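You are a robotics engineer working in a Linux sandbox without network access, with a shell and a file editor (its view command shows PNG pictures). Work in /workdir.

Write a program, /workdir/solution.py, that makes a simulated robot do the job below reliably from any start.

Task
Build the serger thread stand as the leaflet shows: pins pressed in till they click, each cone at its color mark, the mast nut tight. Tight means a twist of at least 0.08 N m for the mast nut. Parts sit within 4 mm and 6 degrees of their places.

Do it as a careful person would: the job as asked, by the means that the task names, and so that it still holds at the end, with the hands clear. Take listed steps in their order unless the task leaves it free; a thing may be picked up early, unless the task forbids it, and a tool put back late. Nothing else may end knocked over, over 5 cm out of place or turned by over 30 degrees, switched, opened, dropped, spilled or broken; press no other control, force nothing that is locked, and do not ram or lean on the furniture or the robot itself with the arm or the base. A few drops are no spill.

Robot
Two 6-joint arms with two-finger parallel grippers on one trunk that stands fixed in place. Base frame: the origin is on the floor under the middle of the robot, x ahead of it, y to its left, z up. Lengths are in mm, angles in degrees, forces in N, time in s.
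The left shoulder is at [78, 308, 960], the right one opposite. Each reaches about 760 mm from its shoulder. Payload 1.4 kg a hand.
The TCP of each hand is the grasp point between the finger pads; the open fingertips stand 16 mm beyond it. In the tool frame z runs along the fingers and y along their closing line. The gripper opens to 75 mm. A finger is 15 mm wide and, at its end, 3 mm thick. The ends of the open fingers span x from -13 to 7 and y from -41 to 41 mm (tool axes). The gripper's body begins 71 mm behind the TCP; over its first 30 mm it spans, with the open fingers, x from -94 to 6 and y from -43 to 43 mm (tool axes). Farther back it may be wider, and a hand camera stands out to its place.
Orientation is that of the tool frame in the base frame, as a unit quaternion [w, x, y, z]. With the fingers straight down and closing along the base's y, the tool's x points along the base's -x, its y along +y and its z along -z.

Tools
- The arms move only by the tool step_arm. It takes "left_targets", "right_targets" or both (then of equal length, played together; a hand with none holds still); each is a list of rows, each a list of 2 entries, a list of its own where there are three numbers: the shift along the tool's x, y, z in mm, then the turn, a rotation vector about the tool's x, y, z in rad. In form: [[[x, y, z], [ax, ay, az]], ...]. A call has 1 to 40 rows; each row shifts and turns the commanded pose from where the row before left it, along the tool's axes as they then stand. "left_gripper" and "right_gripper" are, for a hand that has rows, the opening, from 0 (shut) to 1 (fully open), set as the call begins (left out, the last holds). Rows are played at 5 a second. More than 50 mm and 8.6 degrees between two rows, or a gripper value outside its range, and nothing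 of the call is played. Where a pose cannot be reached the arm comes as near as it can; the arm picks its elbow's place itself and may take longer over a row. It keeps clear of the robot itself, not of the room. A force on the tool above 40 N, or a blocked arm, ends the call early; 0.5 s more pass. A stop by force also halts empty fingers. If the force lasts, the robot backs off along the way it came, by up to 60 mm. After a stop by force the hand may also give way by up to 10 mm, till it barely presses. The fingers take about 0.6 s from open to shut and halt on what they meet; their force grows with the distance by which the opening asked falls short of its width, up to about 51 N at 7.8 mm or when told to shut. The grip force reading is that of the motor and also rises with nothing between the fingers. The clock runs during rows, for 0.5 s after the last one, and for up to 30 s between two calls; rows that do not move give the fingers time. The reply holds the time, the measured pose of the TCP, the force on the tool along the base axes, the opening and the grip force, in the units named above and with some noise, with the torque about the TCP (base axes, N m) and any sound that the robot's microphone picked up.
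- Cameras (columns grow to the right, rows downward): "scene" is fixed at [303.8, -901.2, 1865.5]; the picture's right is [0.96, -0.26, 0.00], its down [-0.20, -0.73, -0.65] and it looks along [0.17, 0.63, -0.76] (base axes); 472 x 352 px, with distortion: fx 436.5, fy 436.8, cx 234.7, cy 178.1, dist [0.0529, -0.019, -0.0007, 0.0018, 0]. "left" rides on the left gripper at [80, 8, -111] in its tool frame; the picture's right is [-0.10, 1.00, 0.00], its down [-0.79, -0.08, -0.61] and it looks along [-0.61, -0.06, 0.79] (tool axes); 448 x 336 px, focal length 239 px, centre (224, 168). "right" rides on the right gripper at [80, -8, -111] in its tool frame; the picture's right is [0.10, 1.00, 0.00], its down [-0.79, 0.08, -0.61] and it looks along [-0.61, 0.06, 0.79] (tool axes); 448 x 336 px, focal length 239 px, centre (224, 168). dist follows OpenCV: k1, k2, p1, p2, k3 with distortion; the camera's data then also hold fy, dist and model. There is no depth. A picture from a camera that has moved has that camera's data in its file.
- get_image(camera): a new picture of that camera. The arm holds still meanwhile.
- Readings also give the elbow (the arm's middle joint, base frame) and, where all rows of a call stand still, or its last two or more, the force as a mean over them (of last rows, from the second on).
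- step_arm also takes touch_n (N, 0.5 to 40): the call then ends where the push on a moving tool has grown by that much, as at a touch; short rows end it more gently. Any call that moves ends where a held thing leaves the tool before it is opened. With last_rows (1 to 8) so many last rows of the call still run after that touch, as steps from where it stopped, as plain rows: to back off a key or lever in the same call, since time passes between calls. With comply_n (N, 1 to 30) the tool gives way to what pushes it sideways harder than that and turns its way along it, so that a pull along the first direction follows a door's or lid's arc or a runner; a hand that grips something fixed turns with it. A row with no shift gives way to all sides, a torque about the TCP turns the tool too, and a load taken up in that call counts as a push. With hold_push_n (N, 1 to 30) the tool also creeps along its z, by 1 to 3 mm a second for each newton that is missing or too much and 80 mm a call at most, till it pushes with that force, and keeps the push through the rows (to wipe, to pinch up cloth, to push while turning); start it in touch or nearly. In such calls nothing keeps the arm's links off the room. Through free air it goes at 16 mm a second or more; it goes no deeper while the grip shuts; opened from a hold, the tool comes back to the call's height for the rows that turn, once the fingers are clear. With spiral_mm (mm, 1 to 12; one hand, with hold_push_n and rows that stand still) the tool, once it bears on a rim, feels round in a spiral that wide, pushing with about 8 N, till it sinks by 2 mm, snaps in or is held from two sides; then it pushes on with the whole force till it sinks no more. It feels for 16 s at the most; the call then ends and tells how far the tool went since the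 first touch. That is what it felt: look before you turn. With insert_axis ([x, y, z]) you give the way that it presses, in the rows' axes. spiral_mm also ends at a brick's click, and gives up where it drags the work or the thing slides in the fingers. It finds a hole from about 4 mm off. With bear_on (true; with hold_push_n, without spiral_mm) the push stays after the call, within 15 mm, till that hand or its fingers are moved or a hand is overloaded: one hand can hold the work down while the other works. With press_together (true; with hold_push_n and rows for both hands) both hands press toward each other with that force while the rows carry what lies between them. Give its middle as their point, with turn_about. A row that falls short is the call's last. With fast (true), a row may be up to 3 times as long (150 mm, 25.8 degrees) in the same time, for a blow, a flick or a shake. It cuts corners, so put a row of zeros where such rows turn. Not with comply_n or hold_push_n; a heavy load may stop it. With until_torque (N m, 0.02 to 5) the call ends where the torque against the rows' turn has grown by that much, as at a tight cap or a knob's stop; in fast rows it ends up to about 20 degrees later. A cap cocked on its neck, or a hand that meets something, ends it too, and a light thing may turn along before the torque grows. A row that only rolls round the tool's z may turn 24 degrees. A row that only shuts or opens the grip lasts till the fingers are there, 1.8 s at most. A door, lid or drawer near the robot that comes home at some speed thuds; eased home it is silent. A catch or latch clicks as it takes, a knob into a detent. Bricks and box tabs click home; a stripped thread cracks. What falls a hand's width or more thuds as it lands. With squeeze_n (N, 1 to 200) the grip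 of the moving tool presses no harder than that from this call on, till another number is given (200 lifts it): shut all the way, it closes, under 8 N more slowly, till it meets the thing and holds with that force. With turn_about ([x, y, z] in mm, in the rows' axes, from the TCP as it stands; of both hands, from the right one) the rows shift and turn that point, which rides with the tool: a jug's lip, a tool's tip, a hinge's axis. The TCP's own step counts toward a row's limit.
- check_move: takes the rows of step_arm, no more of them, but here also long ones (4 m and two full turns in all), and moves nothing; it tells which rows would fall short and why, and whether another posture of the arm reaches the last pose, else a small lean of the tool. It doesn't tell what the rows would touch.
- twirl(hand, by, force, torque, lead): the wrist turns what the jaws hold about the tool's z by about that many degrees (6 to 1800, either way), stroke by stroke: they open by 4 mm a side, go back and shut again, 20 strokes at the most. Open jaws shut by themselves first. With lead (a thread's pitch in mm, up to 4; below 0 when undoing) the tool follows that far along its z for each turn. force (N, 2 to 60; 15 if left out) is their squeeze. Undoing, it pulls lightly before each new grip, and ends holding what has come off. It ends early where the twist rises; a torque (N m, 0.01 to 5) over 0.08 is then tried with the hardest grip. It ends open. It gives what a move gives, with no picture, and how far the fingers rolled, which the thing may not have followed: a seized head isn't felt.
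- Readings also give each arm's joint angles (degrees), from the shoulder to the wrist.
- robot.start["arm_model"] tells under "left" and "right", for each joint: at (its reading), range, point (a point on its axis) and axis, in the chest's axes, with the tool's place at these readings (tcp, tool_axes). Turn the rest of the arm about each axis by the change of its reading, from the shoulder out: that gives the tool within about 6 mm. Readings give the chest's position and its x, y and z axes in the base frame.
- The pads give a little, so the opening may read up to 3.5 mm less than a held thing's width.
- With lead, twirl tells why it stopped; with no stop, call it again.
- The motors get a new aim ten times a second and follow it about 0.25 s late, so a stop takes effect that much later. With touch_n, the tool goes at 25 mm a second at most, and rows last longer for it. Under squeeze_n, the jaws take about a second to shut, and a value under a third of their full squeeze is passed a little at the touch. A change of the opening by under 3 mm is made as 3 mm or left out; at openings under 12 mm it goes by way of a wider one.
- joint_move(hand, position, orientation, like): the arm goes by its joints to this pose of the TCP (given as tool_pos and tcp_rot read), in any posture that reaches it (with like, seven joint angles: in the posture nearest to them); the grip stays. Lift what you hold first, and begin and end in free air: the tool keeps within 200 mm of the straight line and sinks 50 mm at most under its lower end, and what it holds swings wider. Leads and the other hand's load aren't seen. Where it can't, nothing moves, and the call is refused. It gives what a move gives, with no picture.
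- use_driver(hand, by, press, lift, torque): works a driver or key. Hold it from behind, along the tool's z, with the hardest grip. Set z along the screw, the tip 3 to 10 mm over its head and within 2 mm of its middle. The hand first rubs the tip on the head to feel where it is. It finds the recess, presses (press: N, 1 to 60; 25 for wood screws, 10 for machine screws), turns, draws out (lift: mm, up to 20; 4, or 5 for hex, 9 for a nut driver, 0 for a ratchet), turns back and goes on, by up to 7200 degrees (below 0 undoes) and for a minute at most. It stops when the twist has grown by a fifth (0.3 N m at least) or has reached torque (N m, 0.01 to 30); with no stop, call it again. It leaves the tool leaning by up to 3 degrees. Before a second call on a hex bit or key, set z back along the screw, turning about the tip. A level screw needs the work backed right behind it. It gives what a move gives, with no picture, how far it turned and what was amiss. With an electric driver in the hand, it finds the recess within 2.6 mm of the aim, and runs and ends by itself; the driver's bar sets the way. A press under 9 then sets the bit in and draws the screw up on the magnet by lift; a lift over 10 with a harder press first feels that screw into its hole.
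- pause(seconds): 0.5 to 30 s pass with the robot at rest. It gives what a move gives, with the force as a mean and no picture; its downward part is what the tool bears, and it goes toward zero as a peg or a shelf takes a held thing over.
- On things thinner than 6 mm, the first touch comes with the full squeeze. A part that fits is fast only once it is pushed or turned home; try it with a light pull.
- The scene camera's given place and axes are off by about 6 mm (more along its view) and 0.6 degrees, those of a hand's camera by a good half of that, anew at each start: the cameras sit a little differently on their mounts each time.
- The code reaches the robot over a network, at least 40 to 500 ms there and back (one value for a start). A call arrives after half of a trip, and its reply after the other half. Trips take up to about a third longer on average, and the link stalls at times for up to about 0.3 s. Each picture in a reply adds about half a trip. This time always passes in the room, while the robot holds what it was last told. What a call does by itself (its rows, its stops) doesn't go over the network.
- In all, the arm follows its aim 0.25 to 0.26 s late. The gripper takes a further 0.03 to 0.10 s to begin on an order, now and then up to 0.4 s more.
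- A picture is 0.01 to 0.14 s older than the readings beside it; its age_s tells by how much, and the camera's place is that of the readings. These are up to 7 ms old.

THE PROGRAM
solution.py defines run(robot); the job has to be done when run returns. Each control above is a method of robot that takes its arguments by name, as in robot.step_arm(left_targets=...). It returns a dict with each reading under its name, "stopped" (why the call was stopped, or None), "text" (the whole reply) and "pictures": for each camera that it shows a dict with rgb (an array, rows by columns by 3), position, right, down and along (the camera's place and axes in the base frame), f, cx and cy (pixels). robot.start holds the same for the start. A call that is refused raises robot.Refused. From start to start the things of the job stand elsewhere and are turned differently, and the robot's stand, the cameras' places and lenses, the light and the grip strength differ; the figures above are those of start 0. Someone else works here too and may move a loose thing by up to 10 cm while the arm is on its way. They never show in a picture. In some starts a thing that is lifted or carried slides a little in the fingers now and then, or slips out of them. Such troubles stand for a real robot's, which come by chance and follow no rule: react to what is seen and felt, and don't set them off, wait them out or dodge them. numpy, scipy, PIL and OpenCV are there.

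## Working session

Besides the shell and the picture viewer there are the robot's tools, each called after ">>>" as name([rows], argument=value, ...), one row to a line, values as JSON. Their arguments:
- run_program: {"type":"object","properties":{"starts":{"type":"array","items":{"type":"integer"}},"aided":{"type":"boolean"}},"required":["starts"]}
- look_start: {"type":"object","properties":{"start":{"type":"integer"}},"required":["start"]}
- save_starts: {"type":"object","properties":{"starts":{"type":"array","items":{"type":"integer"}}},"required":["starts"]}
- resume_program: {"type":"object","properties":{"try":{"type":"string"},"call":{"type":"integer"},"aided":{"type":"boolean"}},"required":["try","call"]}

Start 0 reads:
t: 0.0
left_tool_pos: [289.5, 417.4, 973.4]
left_tcp_rot: [-0.002, 0.0, 1.0, 0.007]
left_contact_force: [-0.1, -1.0, -0.6]
left_wrist_torque: [0.0, 0.03, 0.02]
left_opening: 75.0
left_finger_force: 0.0
left_joint angles: [-22.8, 5.4, 0.0, 100.5, 74.0, 90.8, -22.8]
left_elbow: [101.0, 317.0, 1223.0]
right_tool_pos: [332.0, -212.6, 973.7]
right_tcp_rot: [0.0, 0.0, 1.0, 0.003]
right_contact_force: [-0.1, 0.0, 0.0]
right_wrist_torque: [0.01, -0.01, 0.02]
right_opening: 75.0
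right_finger_force: 0.1
right_joint angles: [15.3, 12.1, 0.0, 92.6, 75.2, 89.7, 15.3]
right_elbow: [133.1, -280.0, 1217.8]
chest position: [0.1, 0.1, 959.9]
chest axes: [[1.0, 0.0, 0.0], [0.0, 1.0, 0.0], [0.0, 0.0, 1.0]]
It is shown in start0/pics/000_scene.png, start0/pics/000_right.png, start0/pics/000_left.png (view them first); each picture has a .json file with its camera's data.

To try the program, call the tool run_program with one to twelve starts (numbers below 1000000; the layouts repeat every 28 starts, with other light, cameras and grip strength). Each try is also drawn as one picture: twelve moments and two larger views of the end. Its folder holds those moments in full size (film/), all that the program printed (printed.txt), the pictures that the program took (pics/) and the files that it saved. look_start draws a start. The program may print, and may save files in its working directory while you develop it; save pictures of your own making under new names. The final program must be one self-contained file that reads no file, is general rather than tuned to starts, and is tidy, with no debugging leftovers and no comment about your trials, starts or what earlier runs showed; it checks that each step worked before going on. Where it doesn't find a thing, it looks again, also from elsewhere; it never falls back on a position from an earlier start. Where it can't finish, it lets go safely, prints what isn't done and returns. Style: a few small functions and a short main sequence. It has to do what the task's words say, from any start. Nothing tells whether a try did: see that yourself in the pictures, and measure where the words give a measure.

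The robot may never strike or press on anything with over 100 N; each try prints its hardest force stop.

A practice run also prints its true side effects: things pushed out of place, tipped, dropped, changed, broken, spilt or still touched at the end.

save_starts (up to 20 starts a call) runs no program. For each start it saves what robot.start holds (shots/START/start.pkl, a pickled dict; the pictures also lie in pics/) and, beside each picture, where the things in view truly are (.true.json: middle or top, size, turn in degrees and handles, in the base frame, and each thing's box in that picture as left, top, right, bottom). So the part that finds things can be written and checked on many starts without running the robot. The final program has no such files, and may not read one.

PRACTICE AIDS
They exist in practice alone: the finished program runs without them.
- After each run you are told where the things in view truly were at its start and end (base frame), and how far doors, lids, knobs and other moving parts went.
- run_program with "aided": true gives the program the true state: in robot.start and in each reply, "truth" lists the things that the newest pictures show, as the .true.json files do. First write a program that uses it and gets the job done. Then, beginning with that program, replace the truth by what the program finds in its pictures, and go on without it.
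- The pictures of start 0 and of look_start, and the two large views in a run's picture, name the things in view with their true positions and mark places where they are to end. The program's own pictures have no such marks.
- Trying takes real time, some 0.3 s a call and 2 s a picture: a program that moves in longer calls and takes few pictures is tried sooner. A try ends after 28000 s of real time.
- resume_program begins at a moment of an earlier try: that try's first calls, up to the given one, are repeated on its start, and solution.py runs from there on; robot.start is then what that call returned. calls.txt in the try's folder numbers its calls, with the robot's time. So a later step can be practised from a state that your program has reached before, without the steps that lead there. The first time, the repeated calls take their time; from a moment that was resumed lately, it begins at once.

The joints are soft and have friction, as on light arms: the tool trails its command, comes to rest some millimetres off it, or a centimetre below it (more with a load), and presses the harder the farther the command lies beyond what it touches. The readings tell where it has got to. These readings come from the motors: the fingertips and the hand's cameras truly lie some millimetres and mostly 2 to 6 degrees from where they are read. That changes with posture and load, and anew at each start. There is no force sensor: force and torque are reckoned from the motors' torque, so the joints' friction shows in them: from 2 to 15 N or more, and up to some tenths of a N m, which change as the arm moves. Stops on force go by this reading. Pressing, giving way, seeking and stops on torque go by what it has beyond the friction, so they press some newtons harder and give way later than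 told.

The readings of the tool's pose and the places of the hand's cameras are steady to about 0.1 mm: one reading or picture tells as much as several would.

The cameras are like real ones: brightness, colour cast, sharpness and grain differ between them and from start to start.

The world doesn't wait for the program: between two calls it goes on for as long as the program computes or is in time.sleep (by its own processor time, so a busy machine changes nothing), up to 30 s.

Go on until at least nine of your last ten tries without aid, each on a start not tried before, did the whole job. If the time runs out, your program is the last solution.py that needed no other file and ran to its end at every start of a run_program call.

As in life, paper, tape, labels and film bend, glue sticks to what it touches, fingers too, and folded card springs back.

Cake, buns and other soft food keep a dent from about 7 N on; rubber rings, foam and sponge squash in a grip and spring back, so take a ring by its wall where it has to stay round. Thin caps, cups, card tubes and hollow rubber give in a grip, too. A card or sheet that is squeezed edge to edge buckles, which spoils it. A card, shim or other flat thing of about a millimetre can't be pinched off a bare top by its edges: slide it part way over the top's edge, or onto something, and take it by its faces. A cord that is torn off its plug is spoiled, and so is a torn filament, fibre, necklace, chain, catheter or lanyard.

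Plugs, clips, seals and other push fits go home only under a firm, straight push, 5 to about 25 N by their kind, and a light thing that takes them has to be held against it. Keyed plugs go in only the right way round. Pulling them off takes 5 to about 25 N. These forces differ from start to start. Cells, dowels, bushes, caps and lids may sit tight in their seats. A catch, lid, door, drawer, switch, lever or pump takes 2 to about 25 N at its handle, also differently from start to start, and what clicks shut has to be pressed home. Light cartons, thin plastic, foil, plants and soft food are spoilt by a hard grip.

```bash
cd /workdir; ls -laR . | head -60; cat start0/pics/*.json; nproc; python3 -V
```

```text
.:
total 16
drwxr-xr-x  4 agent agent 4096 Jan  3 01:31 .
drwxr-xr-x 22 root  root  4096 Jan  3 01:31 ..
drwxr-xr-x  2 agent agent 4096 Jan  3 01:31 pics
drwxr-xr-x  3 agent agent 4096 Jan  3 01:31 start0

./pics:
total 8
drwxr-xr-x 2 agent agent 4096 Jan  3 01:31 .
drwxr-xr-x 4 agent agent 4096 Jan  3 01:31 ..

./start0:
total 12
drwxr-xr-x 3 agent agent 4096 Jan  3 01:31 .
drwxr-xr-x 4 agent agent 4096 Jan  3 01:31 ..
drwxr-xr-x 2 agent agent 4096 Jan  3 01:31 pics

./start0/pics:
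total 744
drwxr-xr-x 2 agent agent   4096 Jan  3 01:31 .
drwxr-xr-x 3 agent agent   4096 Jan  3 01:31 ..
-rw-r--r-- 1 agent agent    197 Jan  1  1970 000_left.json
-rw-r--r-- 1 agent agent 233709 Jan  1  1970 000_left.png
-rw-r--r-- 1 agent agent    196 Jan  1  1970 000_right.json
-rw-r--r-- 1 agent agent 232896 Jan  1  1970 000_right.png
-rw-r--r-- 1 agent agent    275 Jan  1  1970 000_scene.json
-rw-r--r-- 1 agent agent 267386 Jan  1  1970 000_scene.png
{"position": [208.8, 423.6, 1083.8], "right": [0.0953, 0.9953, 0.0141], "down": [0.7888, -0.0842, 0.6088], "along": [0.6072, -0.0469, -0.7932], "f": 239.1, "cx": 224.0, "cy": 168.0, "age_s": 0.041}{"position": [251.5, -222.8, 1086.2], "right": [-0.0999, 0.995, 0.0062], "down": [0.7862, 0.0751, 0.6134], "along": [0.6098, 0.0662, -0.7898], "f": 239.1, "cx": 224.0, "cy": 168.0, "age_s": 0.036}{"position": [303.8, -901.2, 1865.5], "right": [0.9644, -0.2645, 0.0], "down": [-0.2008, -0.7321, -0.6509], "along": [0.1722, 0.6277, -0.7591], "f": 436.5, "cx": 234.7, "cy": 178.1, "fy": 436.8, "dist": [0.0529, -0.019, -0.0007, 0.0018, 0], "model": "radial", "age_s": 0.027}2
Python 3.13.15
```

View /workdir/start0/pics/000_scene.png

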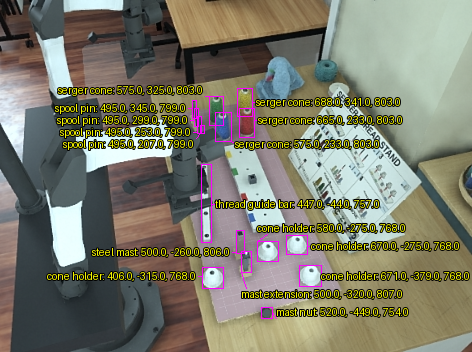

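View /workdir/start0/pics/000_right.png

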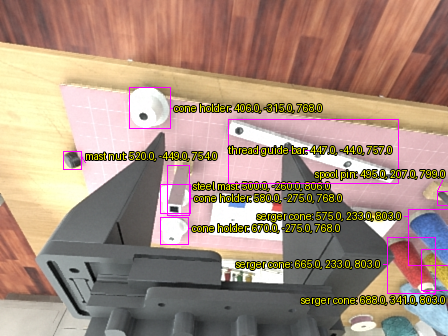

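View /workdir/start0/pics/000_left.png

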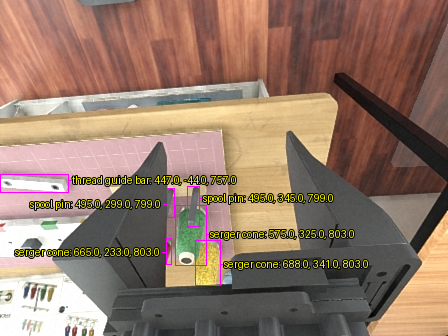

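>>> save_starts(starts=[0,1,2,3,4,5,6,7,8,9,10,11,12,13,14,15,16,17,18,19])

```text
shots/0: start.pkl, pics/000_scene.true.json, pics/000_right.true.json, pics/000_left.true.json
shots/1: start.pkl, pics/000_scene.true.json, pics/000_right.true.json, pics/000_left.true.json
shots/2: start.pkl, pics/000_scene.true.json, pics/000_right.true.json, pics/000_left.true.json
shots/3: start.pkl, pics/000_scene.true.json, pics/000_right.true.json, pics/000_left.true.json
shots/4: start.pkl, pics/000_scene.true.json, pics/000_right.true.json, pics/000_left.true.json
shots/5: start.pkl, pics/000_scene.true.json, pics/000_right.true.json, pics/000_left.true.json
shots/6: start.pkl, pics/000_scene.true.json, pics/000_right.true.json, pics/000_left.true.json
shots/7: start.pkl, pics/000_scene.true.json, pics/000_right.true.json, pics/000_left.true.json
shots/8: start.pkl, pics/000_scene.true.json, pics/000_right.true.json, pics/000_left.true.json
shots/9: start.pkl, pics/000_scene.true.json, pics/000_right.true.json, pics/000_left.true.json
shots/10: start.pkl, pics/000_scene.true.json, pics/000_right.true.json, pics/000_left.true.json
shots/11: start.pkl, pics/000_scene.true.json, pics/000_right.true.json, pics/000_left.true.json
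shots/12: start.pkl, pics/000_scene.true.json, pics/000_right.true.json, pics/000_left.true.json
shots/13: start.pkl, pics/000_scene.true.json, pics/000_right.true.json, pics/000_left.true.json
shots/14: start.pkl, pics/000_scene.true.json, pics/000_right.true.json, pics/000_left.true.json
shots/15: start.pkl, pics/000_scene.true.json, pics/000_right.true.json, pics/000_left.true.json
shots/16: start.pkl, pics/000_scene.true.json, pics/000_right.true.json, pics/000_left.true.json
shots/17: start.pkl, pics/000_scene.true.json, pics/000_right.true.json, pics/000_left.true.json
shots/18: start.pkl, pics/000_scene.true.json, pics/000_right.true.json, pics/000_left.true.json
shots/19: start.pkl, pics/000_scene.true.json, pics/000_right.true.json, pics/000_left.true.json
```

>>> look_start(start=1)

```text
t: 0.0
left_tool_pos: [289.3, 419.2, 1007.0]
left_tcp_rot: [-0.002, -0.001, 1.0, 0.006]
left_contact_force: [0.4, 0.2, -0.2]
left_wrist_torque: [0.02, 0.03, 0.0]
left_opening: 75.0
left_finger_force: 0.0
left_joint angles: [-23.2, 5.8, 0.0, 92.4, 81.7, 90.7, -23.1]
left_elbow: [103.0, 318.0, 1223.1]
right_tool_pos: [227.2, -503.2, 1000.4]
right_tcp_rot: [-0.001, 0.001, 1.0, -0.008]
right_contact_force: [-0.6, -0.4, 0.2]
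right_wrist_torque: [-0.01, -0.03, -0.02]
right_opening: 75.0
right_finger_force: 0.1
right_joint angles: [-43.5, 4.2, 0.0, 95.7, 79.6, 90.8, -43.4]
right_elbow: [88.0, -327.0, 1222.9]
chest position: [-0.2, -0.0, 960.0]
chest axes: [[1.0, 0.0, 0.0], [0.0, 1.0, 0.0], [0.0, 0.0, 1.0]]
pictures: runs/002_start1/pics/000_scene.png, runs/002_start1/pics/000_right.png, runs/002_start1/pics/000_left.png
```

```bash
cd /workdir; ls -R shots/0 runs; cat shots/0/pics/000_scene.true.json; echo; python3 -c "
import pickle
d=pickle.load(open('shots/0/start.pkl','rb'))
for k,v in d.items():
    if k=='pictures':
        for c,p in v.items(): print(c,{a:(b if a!='rgb' else b.shape) for a,b in p.items()})
    else: print(k,':',v)
"
```

```text
runs:
002_start1

runs/002_start1:
pics

runs/002_start1/pics:
000_left.json
000_left.png
000_right.json
000_right.png
000_scene.json
000_scene.png

shots/0:
pics
start.pkl

shots/0/pics:
000_left.json
000_left.png
000_left.true.json
000_right.json
000_right.png
000_right.true.json
000_scene.json
000_scene.png
000_scene.true.json
{"time_s": 0.0, "things": [{"name": "cone holder", "centre": [580.0, -275.0, 768.0], "size": [58.0, 55.0, 34.0], "yaw": -90.0, "tilt": 0, "foot_top_z": [751.0, 785.0], "box": [257, 241, 278, 261]}, {"name": "serger cone", "centre": [688.0, 341.0, 803.0], "size": [56.0, 53.0, 105.0], "yaw": -170.0, "tilt": 0, "foot_top_z": [751.0, 856.0], "box": [237, 88, 252, 116]}, {"name": "cone holder", "centre": [406.0, -315.0, 768.0], "size": [58.0, 55.0, 34.0], "yaw": -63.0, "tilt": 0, "foot_top_z": [751.0, 785.0], "box": [202, 267, 223, 288]}, {"name": "serger cone", "centre": [575.0, 325.0, 803.0], "size": [56.0, 53.0, 105.0], "yaw": -90.0, "tilt": 0, "foot_top_z": [751.0, 856.0], "box": [209, 96, 223, 125]}, {"name": "cone holder",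 "centre": [670.0, -275.0, 768.0], "size": [58.0, 55.0, 34.0], "yaw": -90.0, "tilt": 0, "foot_top_z": [751.0, 785.0], "box": [286, 235, 307, 254]}, {"name": "serger cone", "centre": [665.0, 233.0, 803.0], "size": [56.0, 53.0, 105.0], "yaw": -90.0, "tilt": 0, "foot_top_z": [751.0, 856.0], "box": [239, 108, 254, 137]}, {"name": "cone holder", "centre": [671.0, -379.0, 768.0], "size": [58.0, 55.0, 34.0], "yaw": -176.0, "tilt": 0, "foot_top_z": [751.0, 785.0], "box": [299, 265, 321, 286]}, {"name": "serger cone", "centre": [575.0, 233.0, 803.0], "size": [56.0, 53.0, 105.0], "yaw": -90.0, "tilt": 0, "foot_top_z": [751.0, 856.0], "box": [215, 112, 231, 141]}, {"name": "steel mast", "centre": [500.0, -260.0, 806.0], "size": [19.0, 19.0, 110.0], "yaw": -90.0, "tilt": 0, "foot_top_z": [751.0, 861.0], "box": [236, 230, 244, 253]}, {"name": "mast extension", "centre": [500.0, -320.0, 807.0], "size": [20.0, 20.0, 112.0], "yaw": -90.0, "tilt": 0, "foot_top_z": [751.0, 863.0], "box": [241, 251, 251, 272]}, {"name": "thread guide bar", "centre": [447.0, -44.0, 757.0], "size": [304.0, 20.0, 12.0], "yaw": 79.0, "tilt": 0, "foot_top_z": [751.0, 763.0], "box": [201, 164, 211, 242]}, {"name": "spool pin", "centre": [495.0, 345.0, 799.0], "size": [12.0, 12.0, 92.0], "yaw": -90.0, "tilt": 0, "foot_top_z": [753.0, 845.0], "box": [192, 100, 196, 118]}, {"name": "spool pin", "centre": [495.0, 299.0, 799.0], "size": [12.0, 12.0, 92.0], "yaw": -90.0, "tilt": 0, "foot_top_z": [753.0, 845.0], "box": [194, 108, 198, 126]}, {"name": "spool pin", "centre": [495.0, 253.0, 799.0], "size": [12.0, 12.0, 92.0], "yaw": -90.0, "tilt": 0, "foot_top_z": [753.0, 845.0], "box": [197, 116, 201, 133]}, {"name": "spool pin", "centre": [495.0, 207.0, 799.0], "size": [12.0, 12.0, 92.0], "yaw": -90.0, "tilt": 0, "foot_top_z":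 [753.0, 845.0], "box": [200, 125, 204, 133]}, {"name": "mast nut", "centre": [520.0, -449.0, 754.0], "size": [27.0, 27.0, 16.0], "yaw": 36.0, "tilt": 35, "foot_top_z": [737.0, 772.0], "box": [261, 307, 272, 318]}]}
stopped : None
text : t: 0.0
left_tool_pos: [289.5, 417.4, 973.4]
left_tcp_rot: [-0.002, 0.0, 1.0, 0.007]
left_contact_force: [-0.1, -1.0, -0.6]
left_wrist_torque: [0.0, 0.03, 0.02]
left_opening: 75.0
left_finger_force: 0.0
left_joint angles: [-22.8, 5.4, 0.0, 100.5, 74.0, 90.8, -22.8]
left_elbow: [101.0, 317.0, 1223.0]
right_tool_pos: [332.0, -212.6, 973.7]
right_tcp_rot: [0.0, 0.0, 1.0, 0.003]
right_contact_force: [-0.1, 0.0, 0.0]
right_wrist_torque: [0.01, -0.01, 0.02]
right_opening: 75.0
right_finger_force: 0.1
right_joint angles: [15.3, 12.1, 0.0, 92.6, 75.2, 89.7, 15.3]
right_elbow: [133.1, -280.0, 1217.8]
chest position: [0.1, 0.1, 959.9]
chest axes: [[1.0, 0.0, 0.0], [0.0, 1.0, 0.0], [0.0, 0.0, 1.0]]
t : 0.0
left_tool_pos : [289.5, 417.4, 973.4]
left_tcp_rot : [-0.002, 0.0, 1.0, 0.007]
left_contact_force : [-0.1, -1.0, -0.6]
left_wrist_torque : [0.0, 0.03, 0.02]
left_opening : 75.0
left_finger_force : 0.0
left_joint angles : [-22.8, 5.4, 0.0, 100.5, 74.0, 90.8, -22.8]
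left_elbow : [101.0, 317.0, 1223.0]
right_tool_pos : [332.0, -212.6, 973.7]
right_tcp_rot : [0.0, 0.0, 1.0, 0.003]
right_contact_force : [-0.1, 0.0, 0.0]
right_wrist_torque : [0.01, -0.01, 0.02]
right_opening : 75.0
right_finger_force : 0.1
right_joint angles : [15.3, 12.1, 0.0, 92.6, 75.2, 89.7, 15.3]
right_elbow : [133.1, -280.0, 1217.8]
chest position : [0.1, 0.1, 959.9]
chest axes : [[1.0, 0.0, 0.0], [0.0, 1.0, 0.0], [0.0, 0.0, 1.0]]
scene {'position': array([ 303.8, -901.2, 1865.5]), 'right': array([ 0.9644, -0.2645,  0.    ]), 'down': array([-0.2008, -0.7321, -0.6509]), 'along': array([ 0.1722,  0.6277, -0.7591]), 'f': 436.5, 'cx': 234.7, 'cy': 178.1, 'fy': 436.8, 'dist': array([ 0.0529, -0.019 , -0.0007,  0.0018,  0.    ]), 'model': 'radial', 'age_s': 0.027, 'rgb': (352, 472, 3)}
right {'position': array([ 251.5, -222.8, 1086.2]), 'right': array([-0.0999,  0.995 ,  0.0062]), 'down': array([0.7862, 0.0751, 0.6134]), 'along': array([ 0.6098,  0.0662, -0.7898]), 'f': 239.1, 'cx': 224.0, 'cy': 168.0, 'age_s': 0.036, 'rgb': (336, 448, 3)}
left {'position': array([ 208.8,  423.6, 1083.8]), 'right': array([0.0953, 0.9953, 0.0141]), 'down': array([ 0.7888, -0.0842,  0.6088]), 'along': array([ 0.6072, -0.0469, -0.7932]), 'f': 239.1, 'cx': 224.0, 'cy': 168.0, 'age_s': 0.041, 'rgb': (336, 448, 3)}
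arm_model : {'left': {'at': [-22.8, 5.42, 0.01, 100.47, 73.99, 90.8, -22.77], 'range': [[-148.0, 173.0], [-88.0, 118.0], [0.0, 0.0], [2.0, 175.0], [-88.0, 88.0], [2.0, 178.0], [-118.0, 118.0]], 'point': [[60.0, 300.0, -40.9], [78.4, 307.7, 0.0], [78.4, 307.7, 0.0], [101.4, 317.4, 262.8], [333.8, 415.1, 253.4], [370.4, 430.5, 179.5], [333.8, 415.6, 144.2]], 'axis': [[0.0, 0.0, -1.0], [-0.3875, 0.9219, 0.0], [0.0, 0.0, 0.0], [-0.3875, 0.9219, 0.0], [-0.3875, 0.9219, 0.0], [0.9219, 0.3875, 0.0022], [0.0034, -0.0137, 0.9999]], 'slides': [False, False, False, False, False, False, False], 'tcp': [289.4, 417.4, 13.3], 'tool_axes': [[-1.0, -0.0006, 0.0034], [-0.0006, 0.9999, 0.0137], [-0.0034, 0.0137, -0.9999]]}, 'right': {'at': [15.3, 12.11, 0.0, 92.58, 75.23, 89.7, 15.27], 'range': [[-148.0, 173.0], [-88.0, 118.0], [0.0, 0.0], [2.0, 175.0], [-88.0, 88.0], [2.0, 178.0], [-118.0, 118.0]], 'point': [[60.0, -300.0, -40.9], [79.3, -294.7, 0.0], [79.3, -294.7, 0.0], [132.7, -280.1, 258.1], [376.0, -213.5, 254.0], [414.2, -203.1, 180.1], [376.1, -213.3, 144.7]], 'axis': [[0.0, 0.0, 1.0], [-0.2639, 0.9645, 0.0], [0.0, 0.0, 0.0], [-0.2639, 0.9645, 0.0], [-0.2639, 0.9645, 0.0], [-0.9645, -0.2639, -0.0014], [-0.0001, 0.0055, -1.0]], 'slides': [False, False, False, False, False, False, False], 'tcp': [332.1, -212.6, 13.7], 'tool_axes': [[-1.0, -0.0006, 0.0001], [-0.0006, 1.0, 0.0055], [-0.0001, 0.0055, -1.0]]}}
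```

View /workdir/runs/002_start1/pics/000_scene.png

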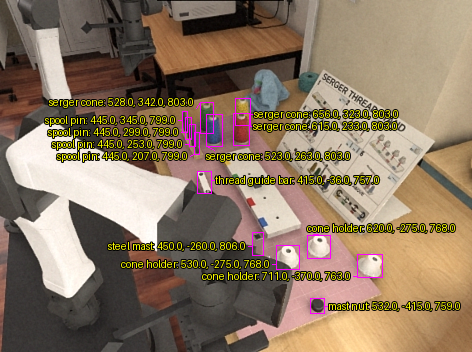

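```bash
cd /workdir; mkdir -p v; cat > tools.py <<'E'
import pickle, json, numpy as np, cv2
from PIL import Image
def load(s): return pickle.load(open(f'/workdir/shots/{s}/start.pkl','rb'))
def up(a,k): return cv2.resize(a,None,fx=k,fy=k,interpolation=cv2.INTER_CUBIC)
def save(a,n): Image.fromarray(a).save(f'/workdir/v/{n}.png')
def grid(ims,cols):
    h=max(i.shape[0] for i in ims); w=max(i.shape[1] for i in ims)
    rows=(len(ims)+cols-1)//cols
    o=np.zeros((rows*h,cols*w,3),np.uint8)
    for k,i in enumerate(ims): o[k//cols*h:k//cols*h+i.shape[0],k%cols*w:k%cols*w+i.shape[1]]=i
    return o
E
python3 -c "
from tools import *
d=load(0); print(d.keys())
save(up(d['scene']['rgb'][60:340,160:440],5),'a')
save(grid([load(s)['scene']['rgb'] for s in range(12)],4),'b')
"
```

```text
dict_keys(['stopped', 'text', 't', 'left_tool_pos', 'left_tcp_rot', 'left_contact_force', 'left_wrist_torque', 'left_opening', 'left_finger_force', 'left_joint angles', 'left_elbow', 'right_tool_pos', 'right_tcp_rot', 'right_contact_force', 'right_wrist_torque', 'right_opening', 'right_finger_force', 'right_joint angles', 'right_elbow', 'chest position', 'chest axes', 'pictures', 'arm_model'])Traceback (most recent call last):
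  File "<string>", line 4, in <module>
    save(up(d['scene']['rgb'][60:340,160:440],5),'a')
            ~^^^^^^^^^
KeyError: 'scene'
```

View /workdir/v/a.png

```text
The path /workdir/v/a.png does not exist. Please provide a valid path.
```

View /workdir/v/b.png

```text
The path /workdir/v/b.png does not exist. Please provide a valid path.
```

```bash
cd /workdir; python3 -c "
from tools import *
d=load(0)['pictures']
save(up(d['scene']['rgb'][60:340,160:440],5),'a')
save(grid([load(s)['pictures']['scene']['rgb'] for s in range(12)],4),'b')
"
```

```text
(no output)
```

View /workdir/v/a.png

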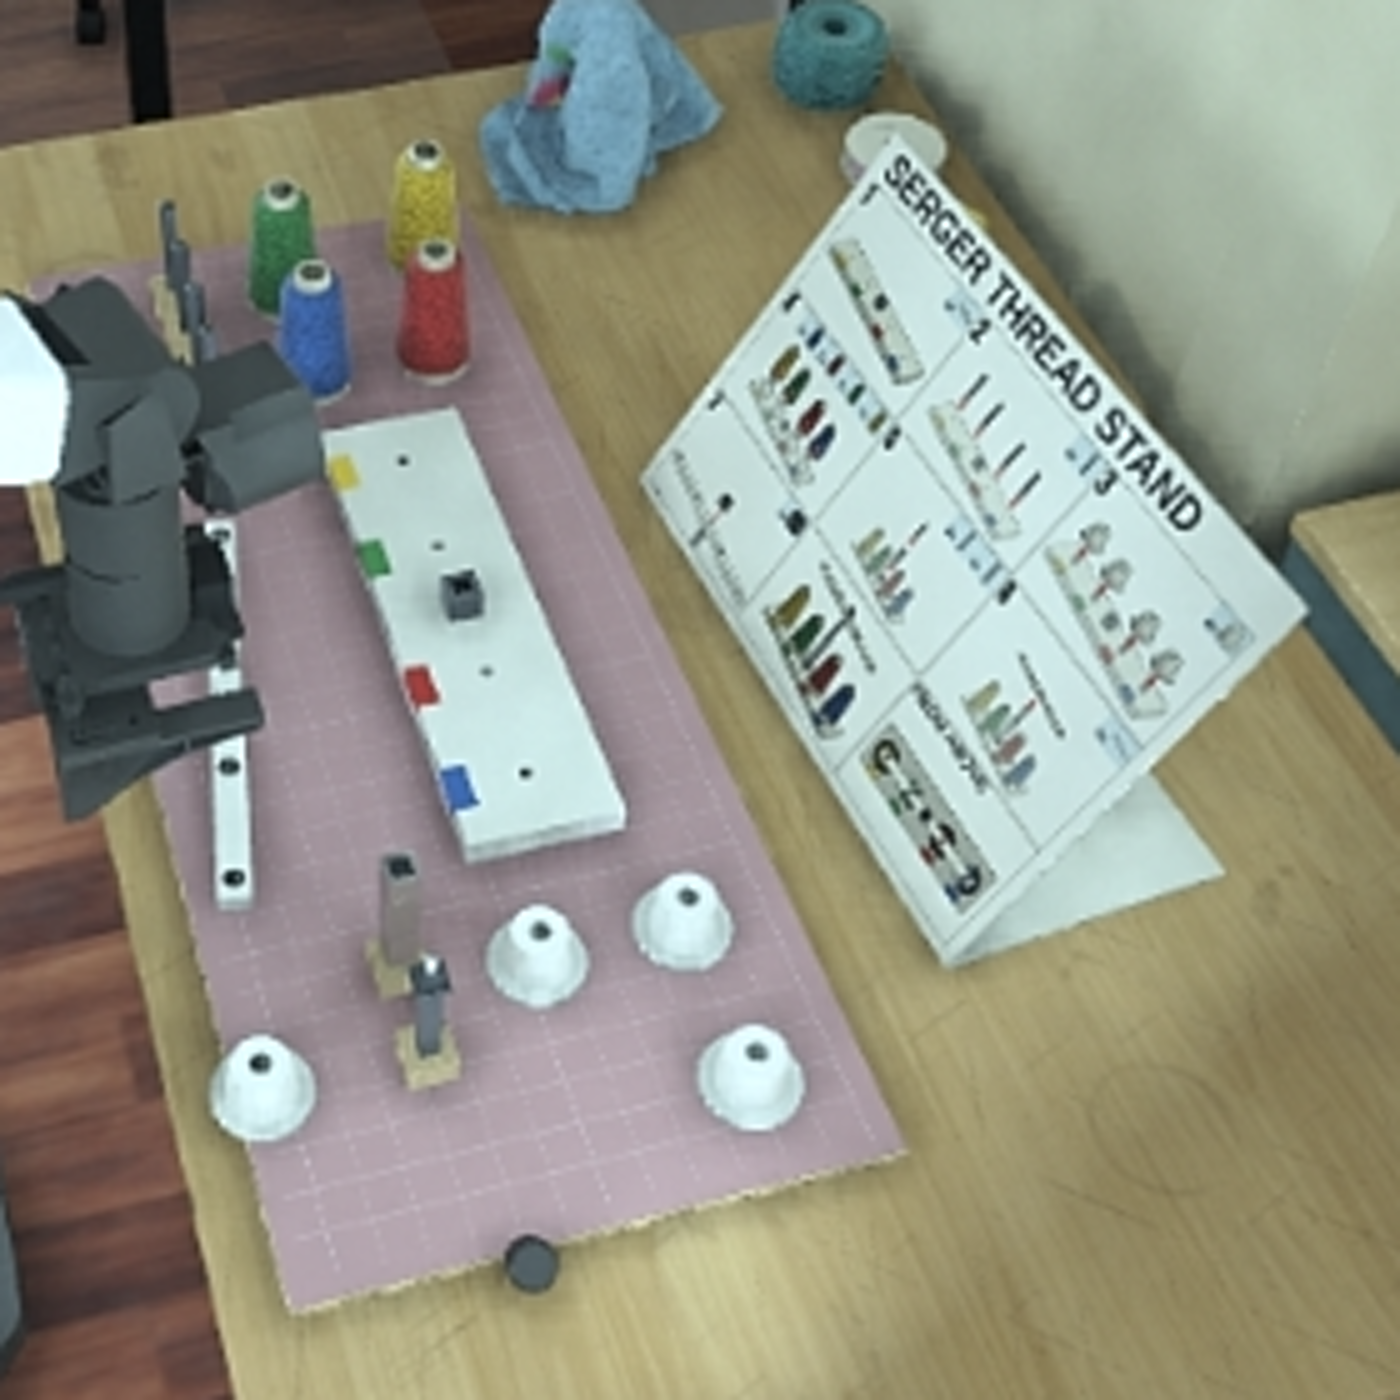

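View /workdir/v/b.png

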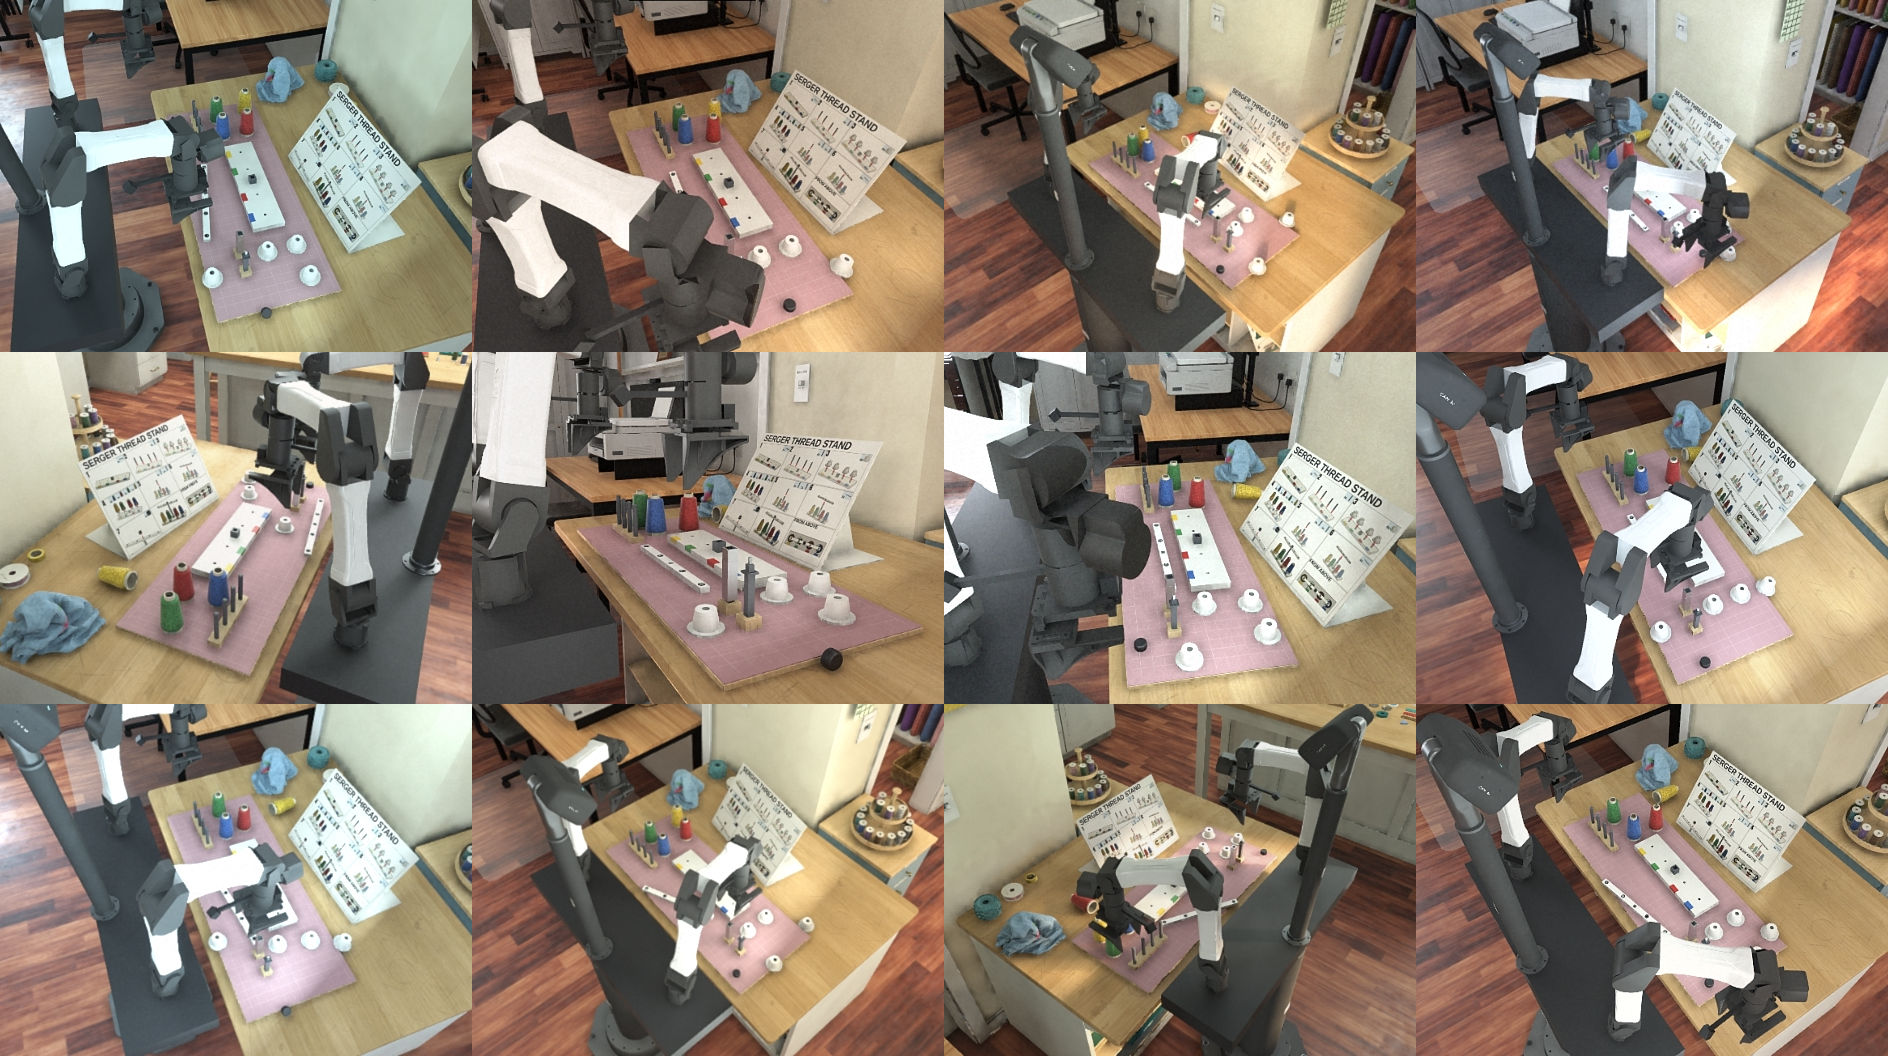

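>>> save_starts(starts=[20,21,22,23,24,25,26,27])

```text
shots/20: start.pkl, pics/000_scene.true.json, pics/000_right.true.json, pics/000_left.true.json
shots/21: start.pkl, pics/000_scene.true.json, pics/000_right.true.json, pics/000_left.true.json
shots/22: start.pkl, pics/000_scene.true.json, pics/000_right.true.json, pics/000_left.true.json
shots/23: start.pkl, pics/000_scene.true.json, pics/000_right.true.json, pics/000_left.true.json
shots/24: start.pkl, pics/000_scene.true.json, pics/000_right.true.json, pics/000_left.true.json
shots/25: start.pkl, pics/000_scene.true.json, pics/000_right.true.json, pics/000_left.true.json
shots/26: start.pkl, pics/000_scene.true.json, pics/000_right.true.json, pics/000_left.true.json
shots/27: start.pkl, pics/000_scene.true.json, pics/000_right.true.json, pics/000_left.true.json
```

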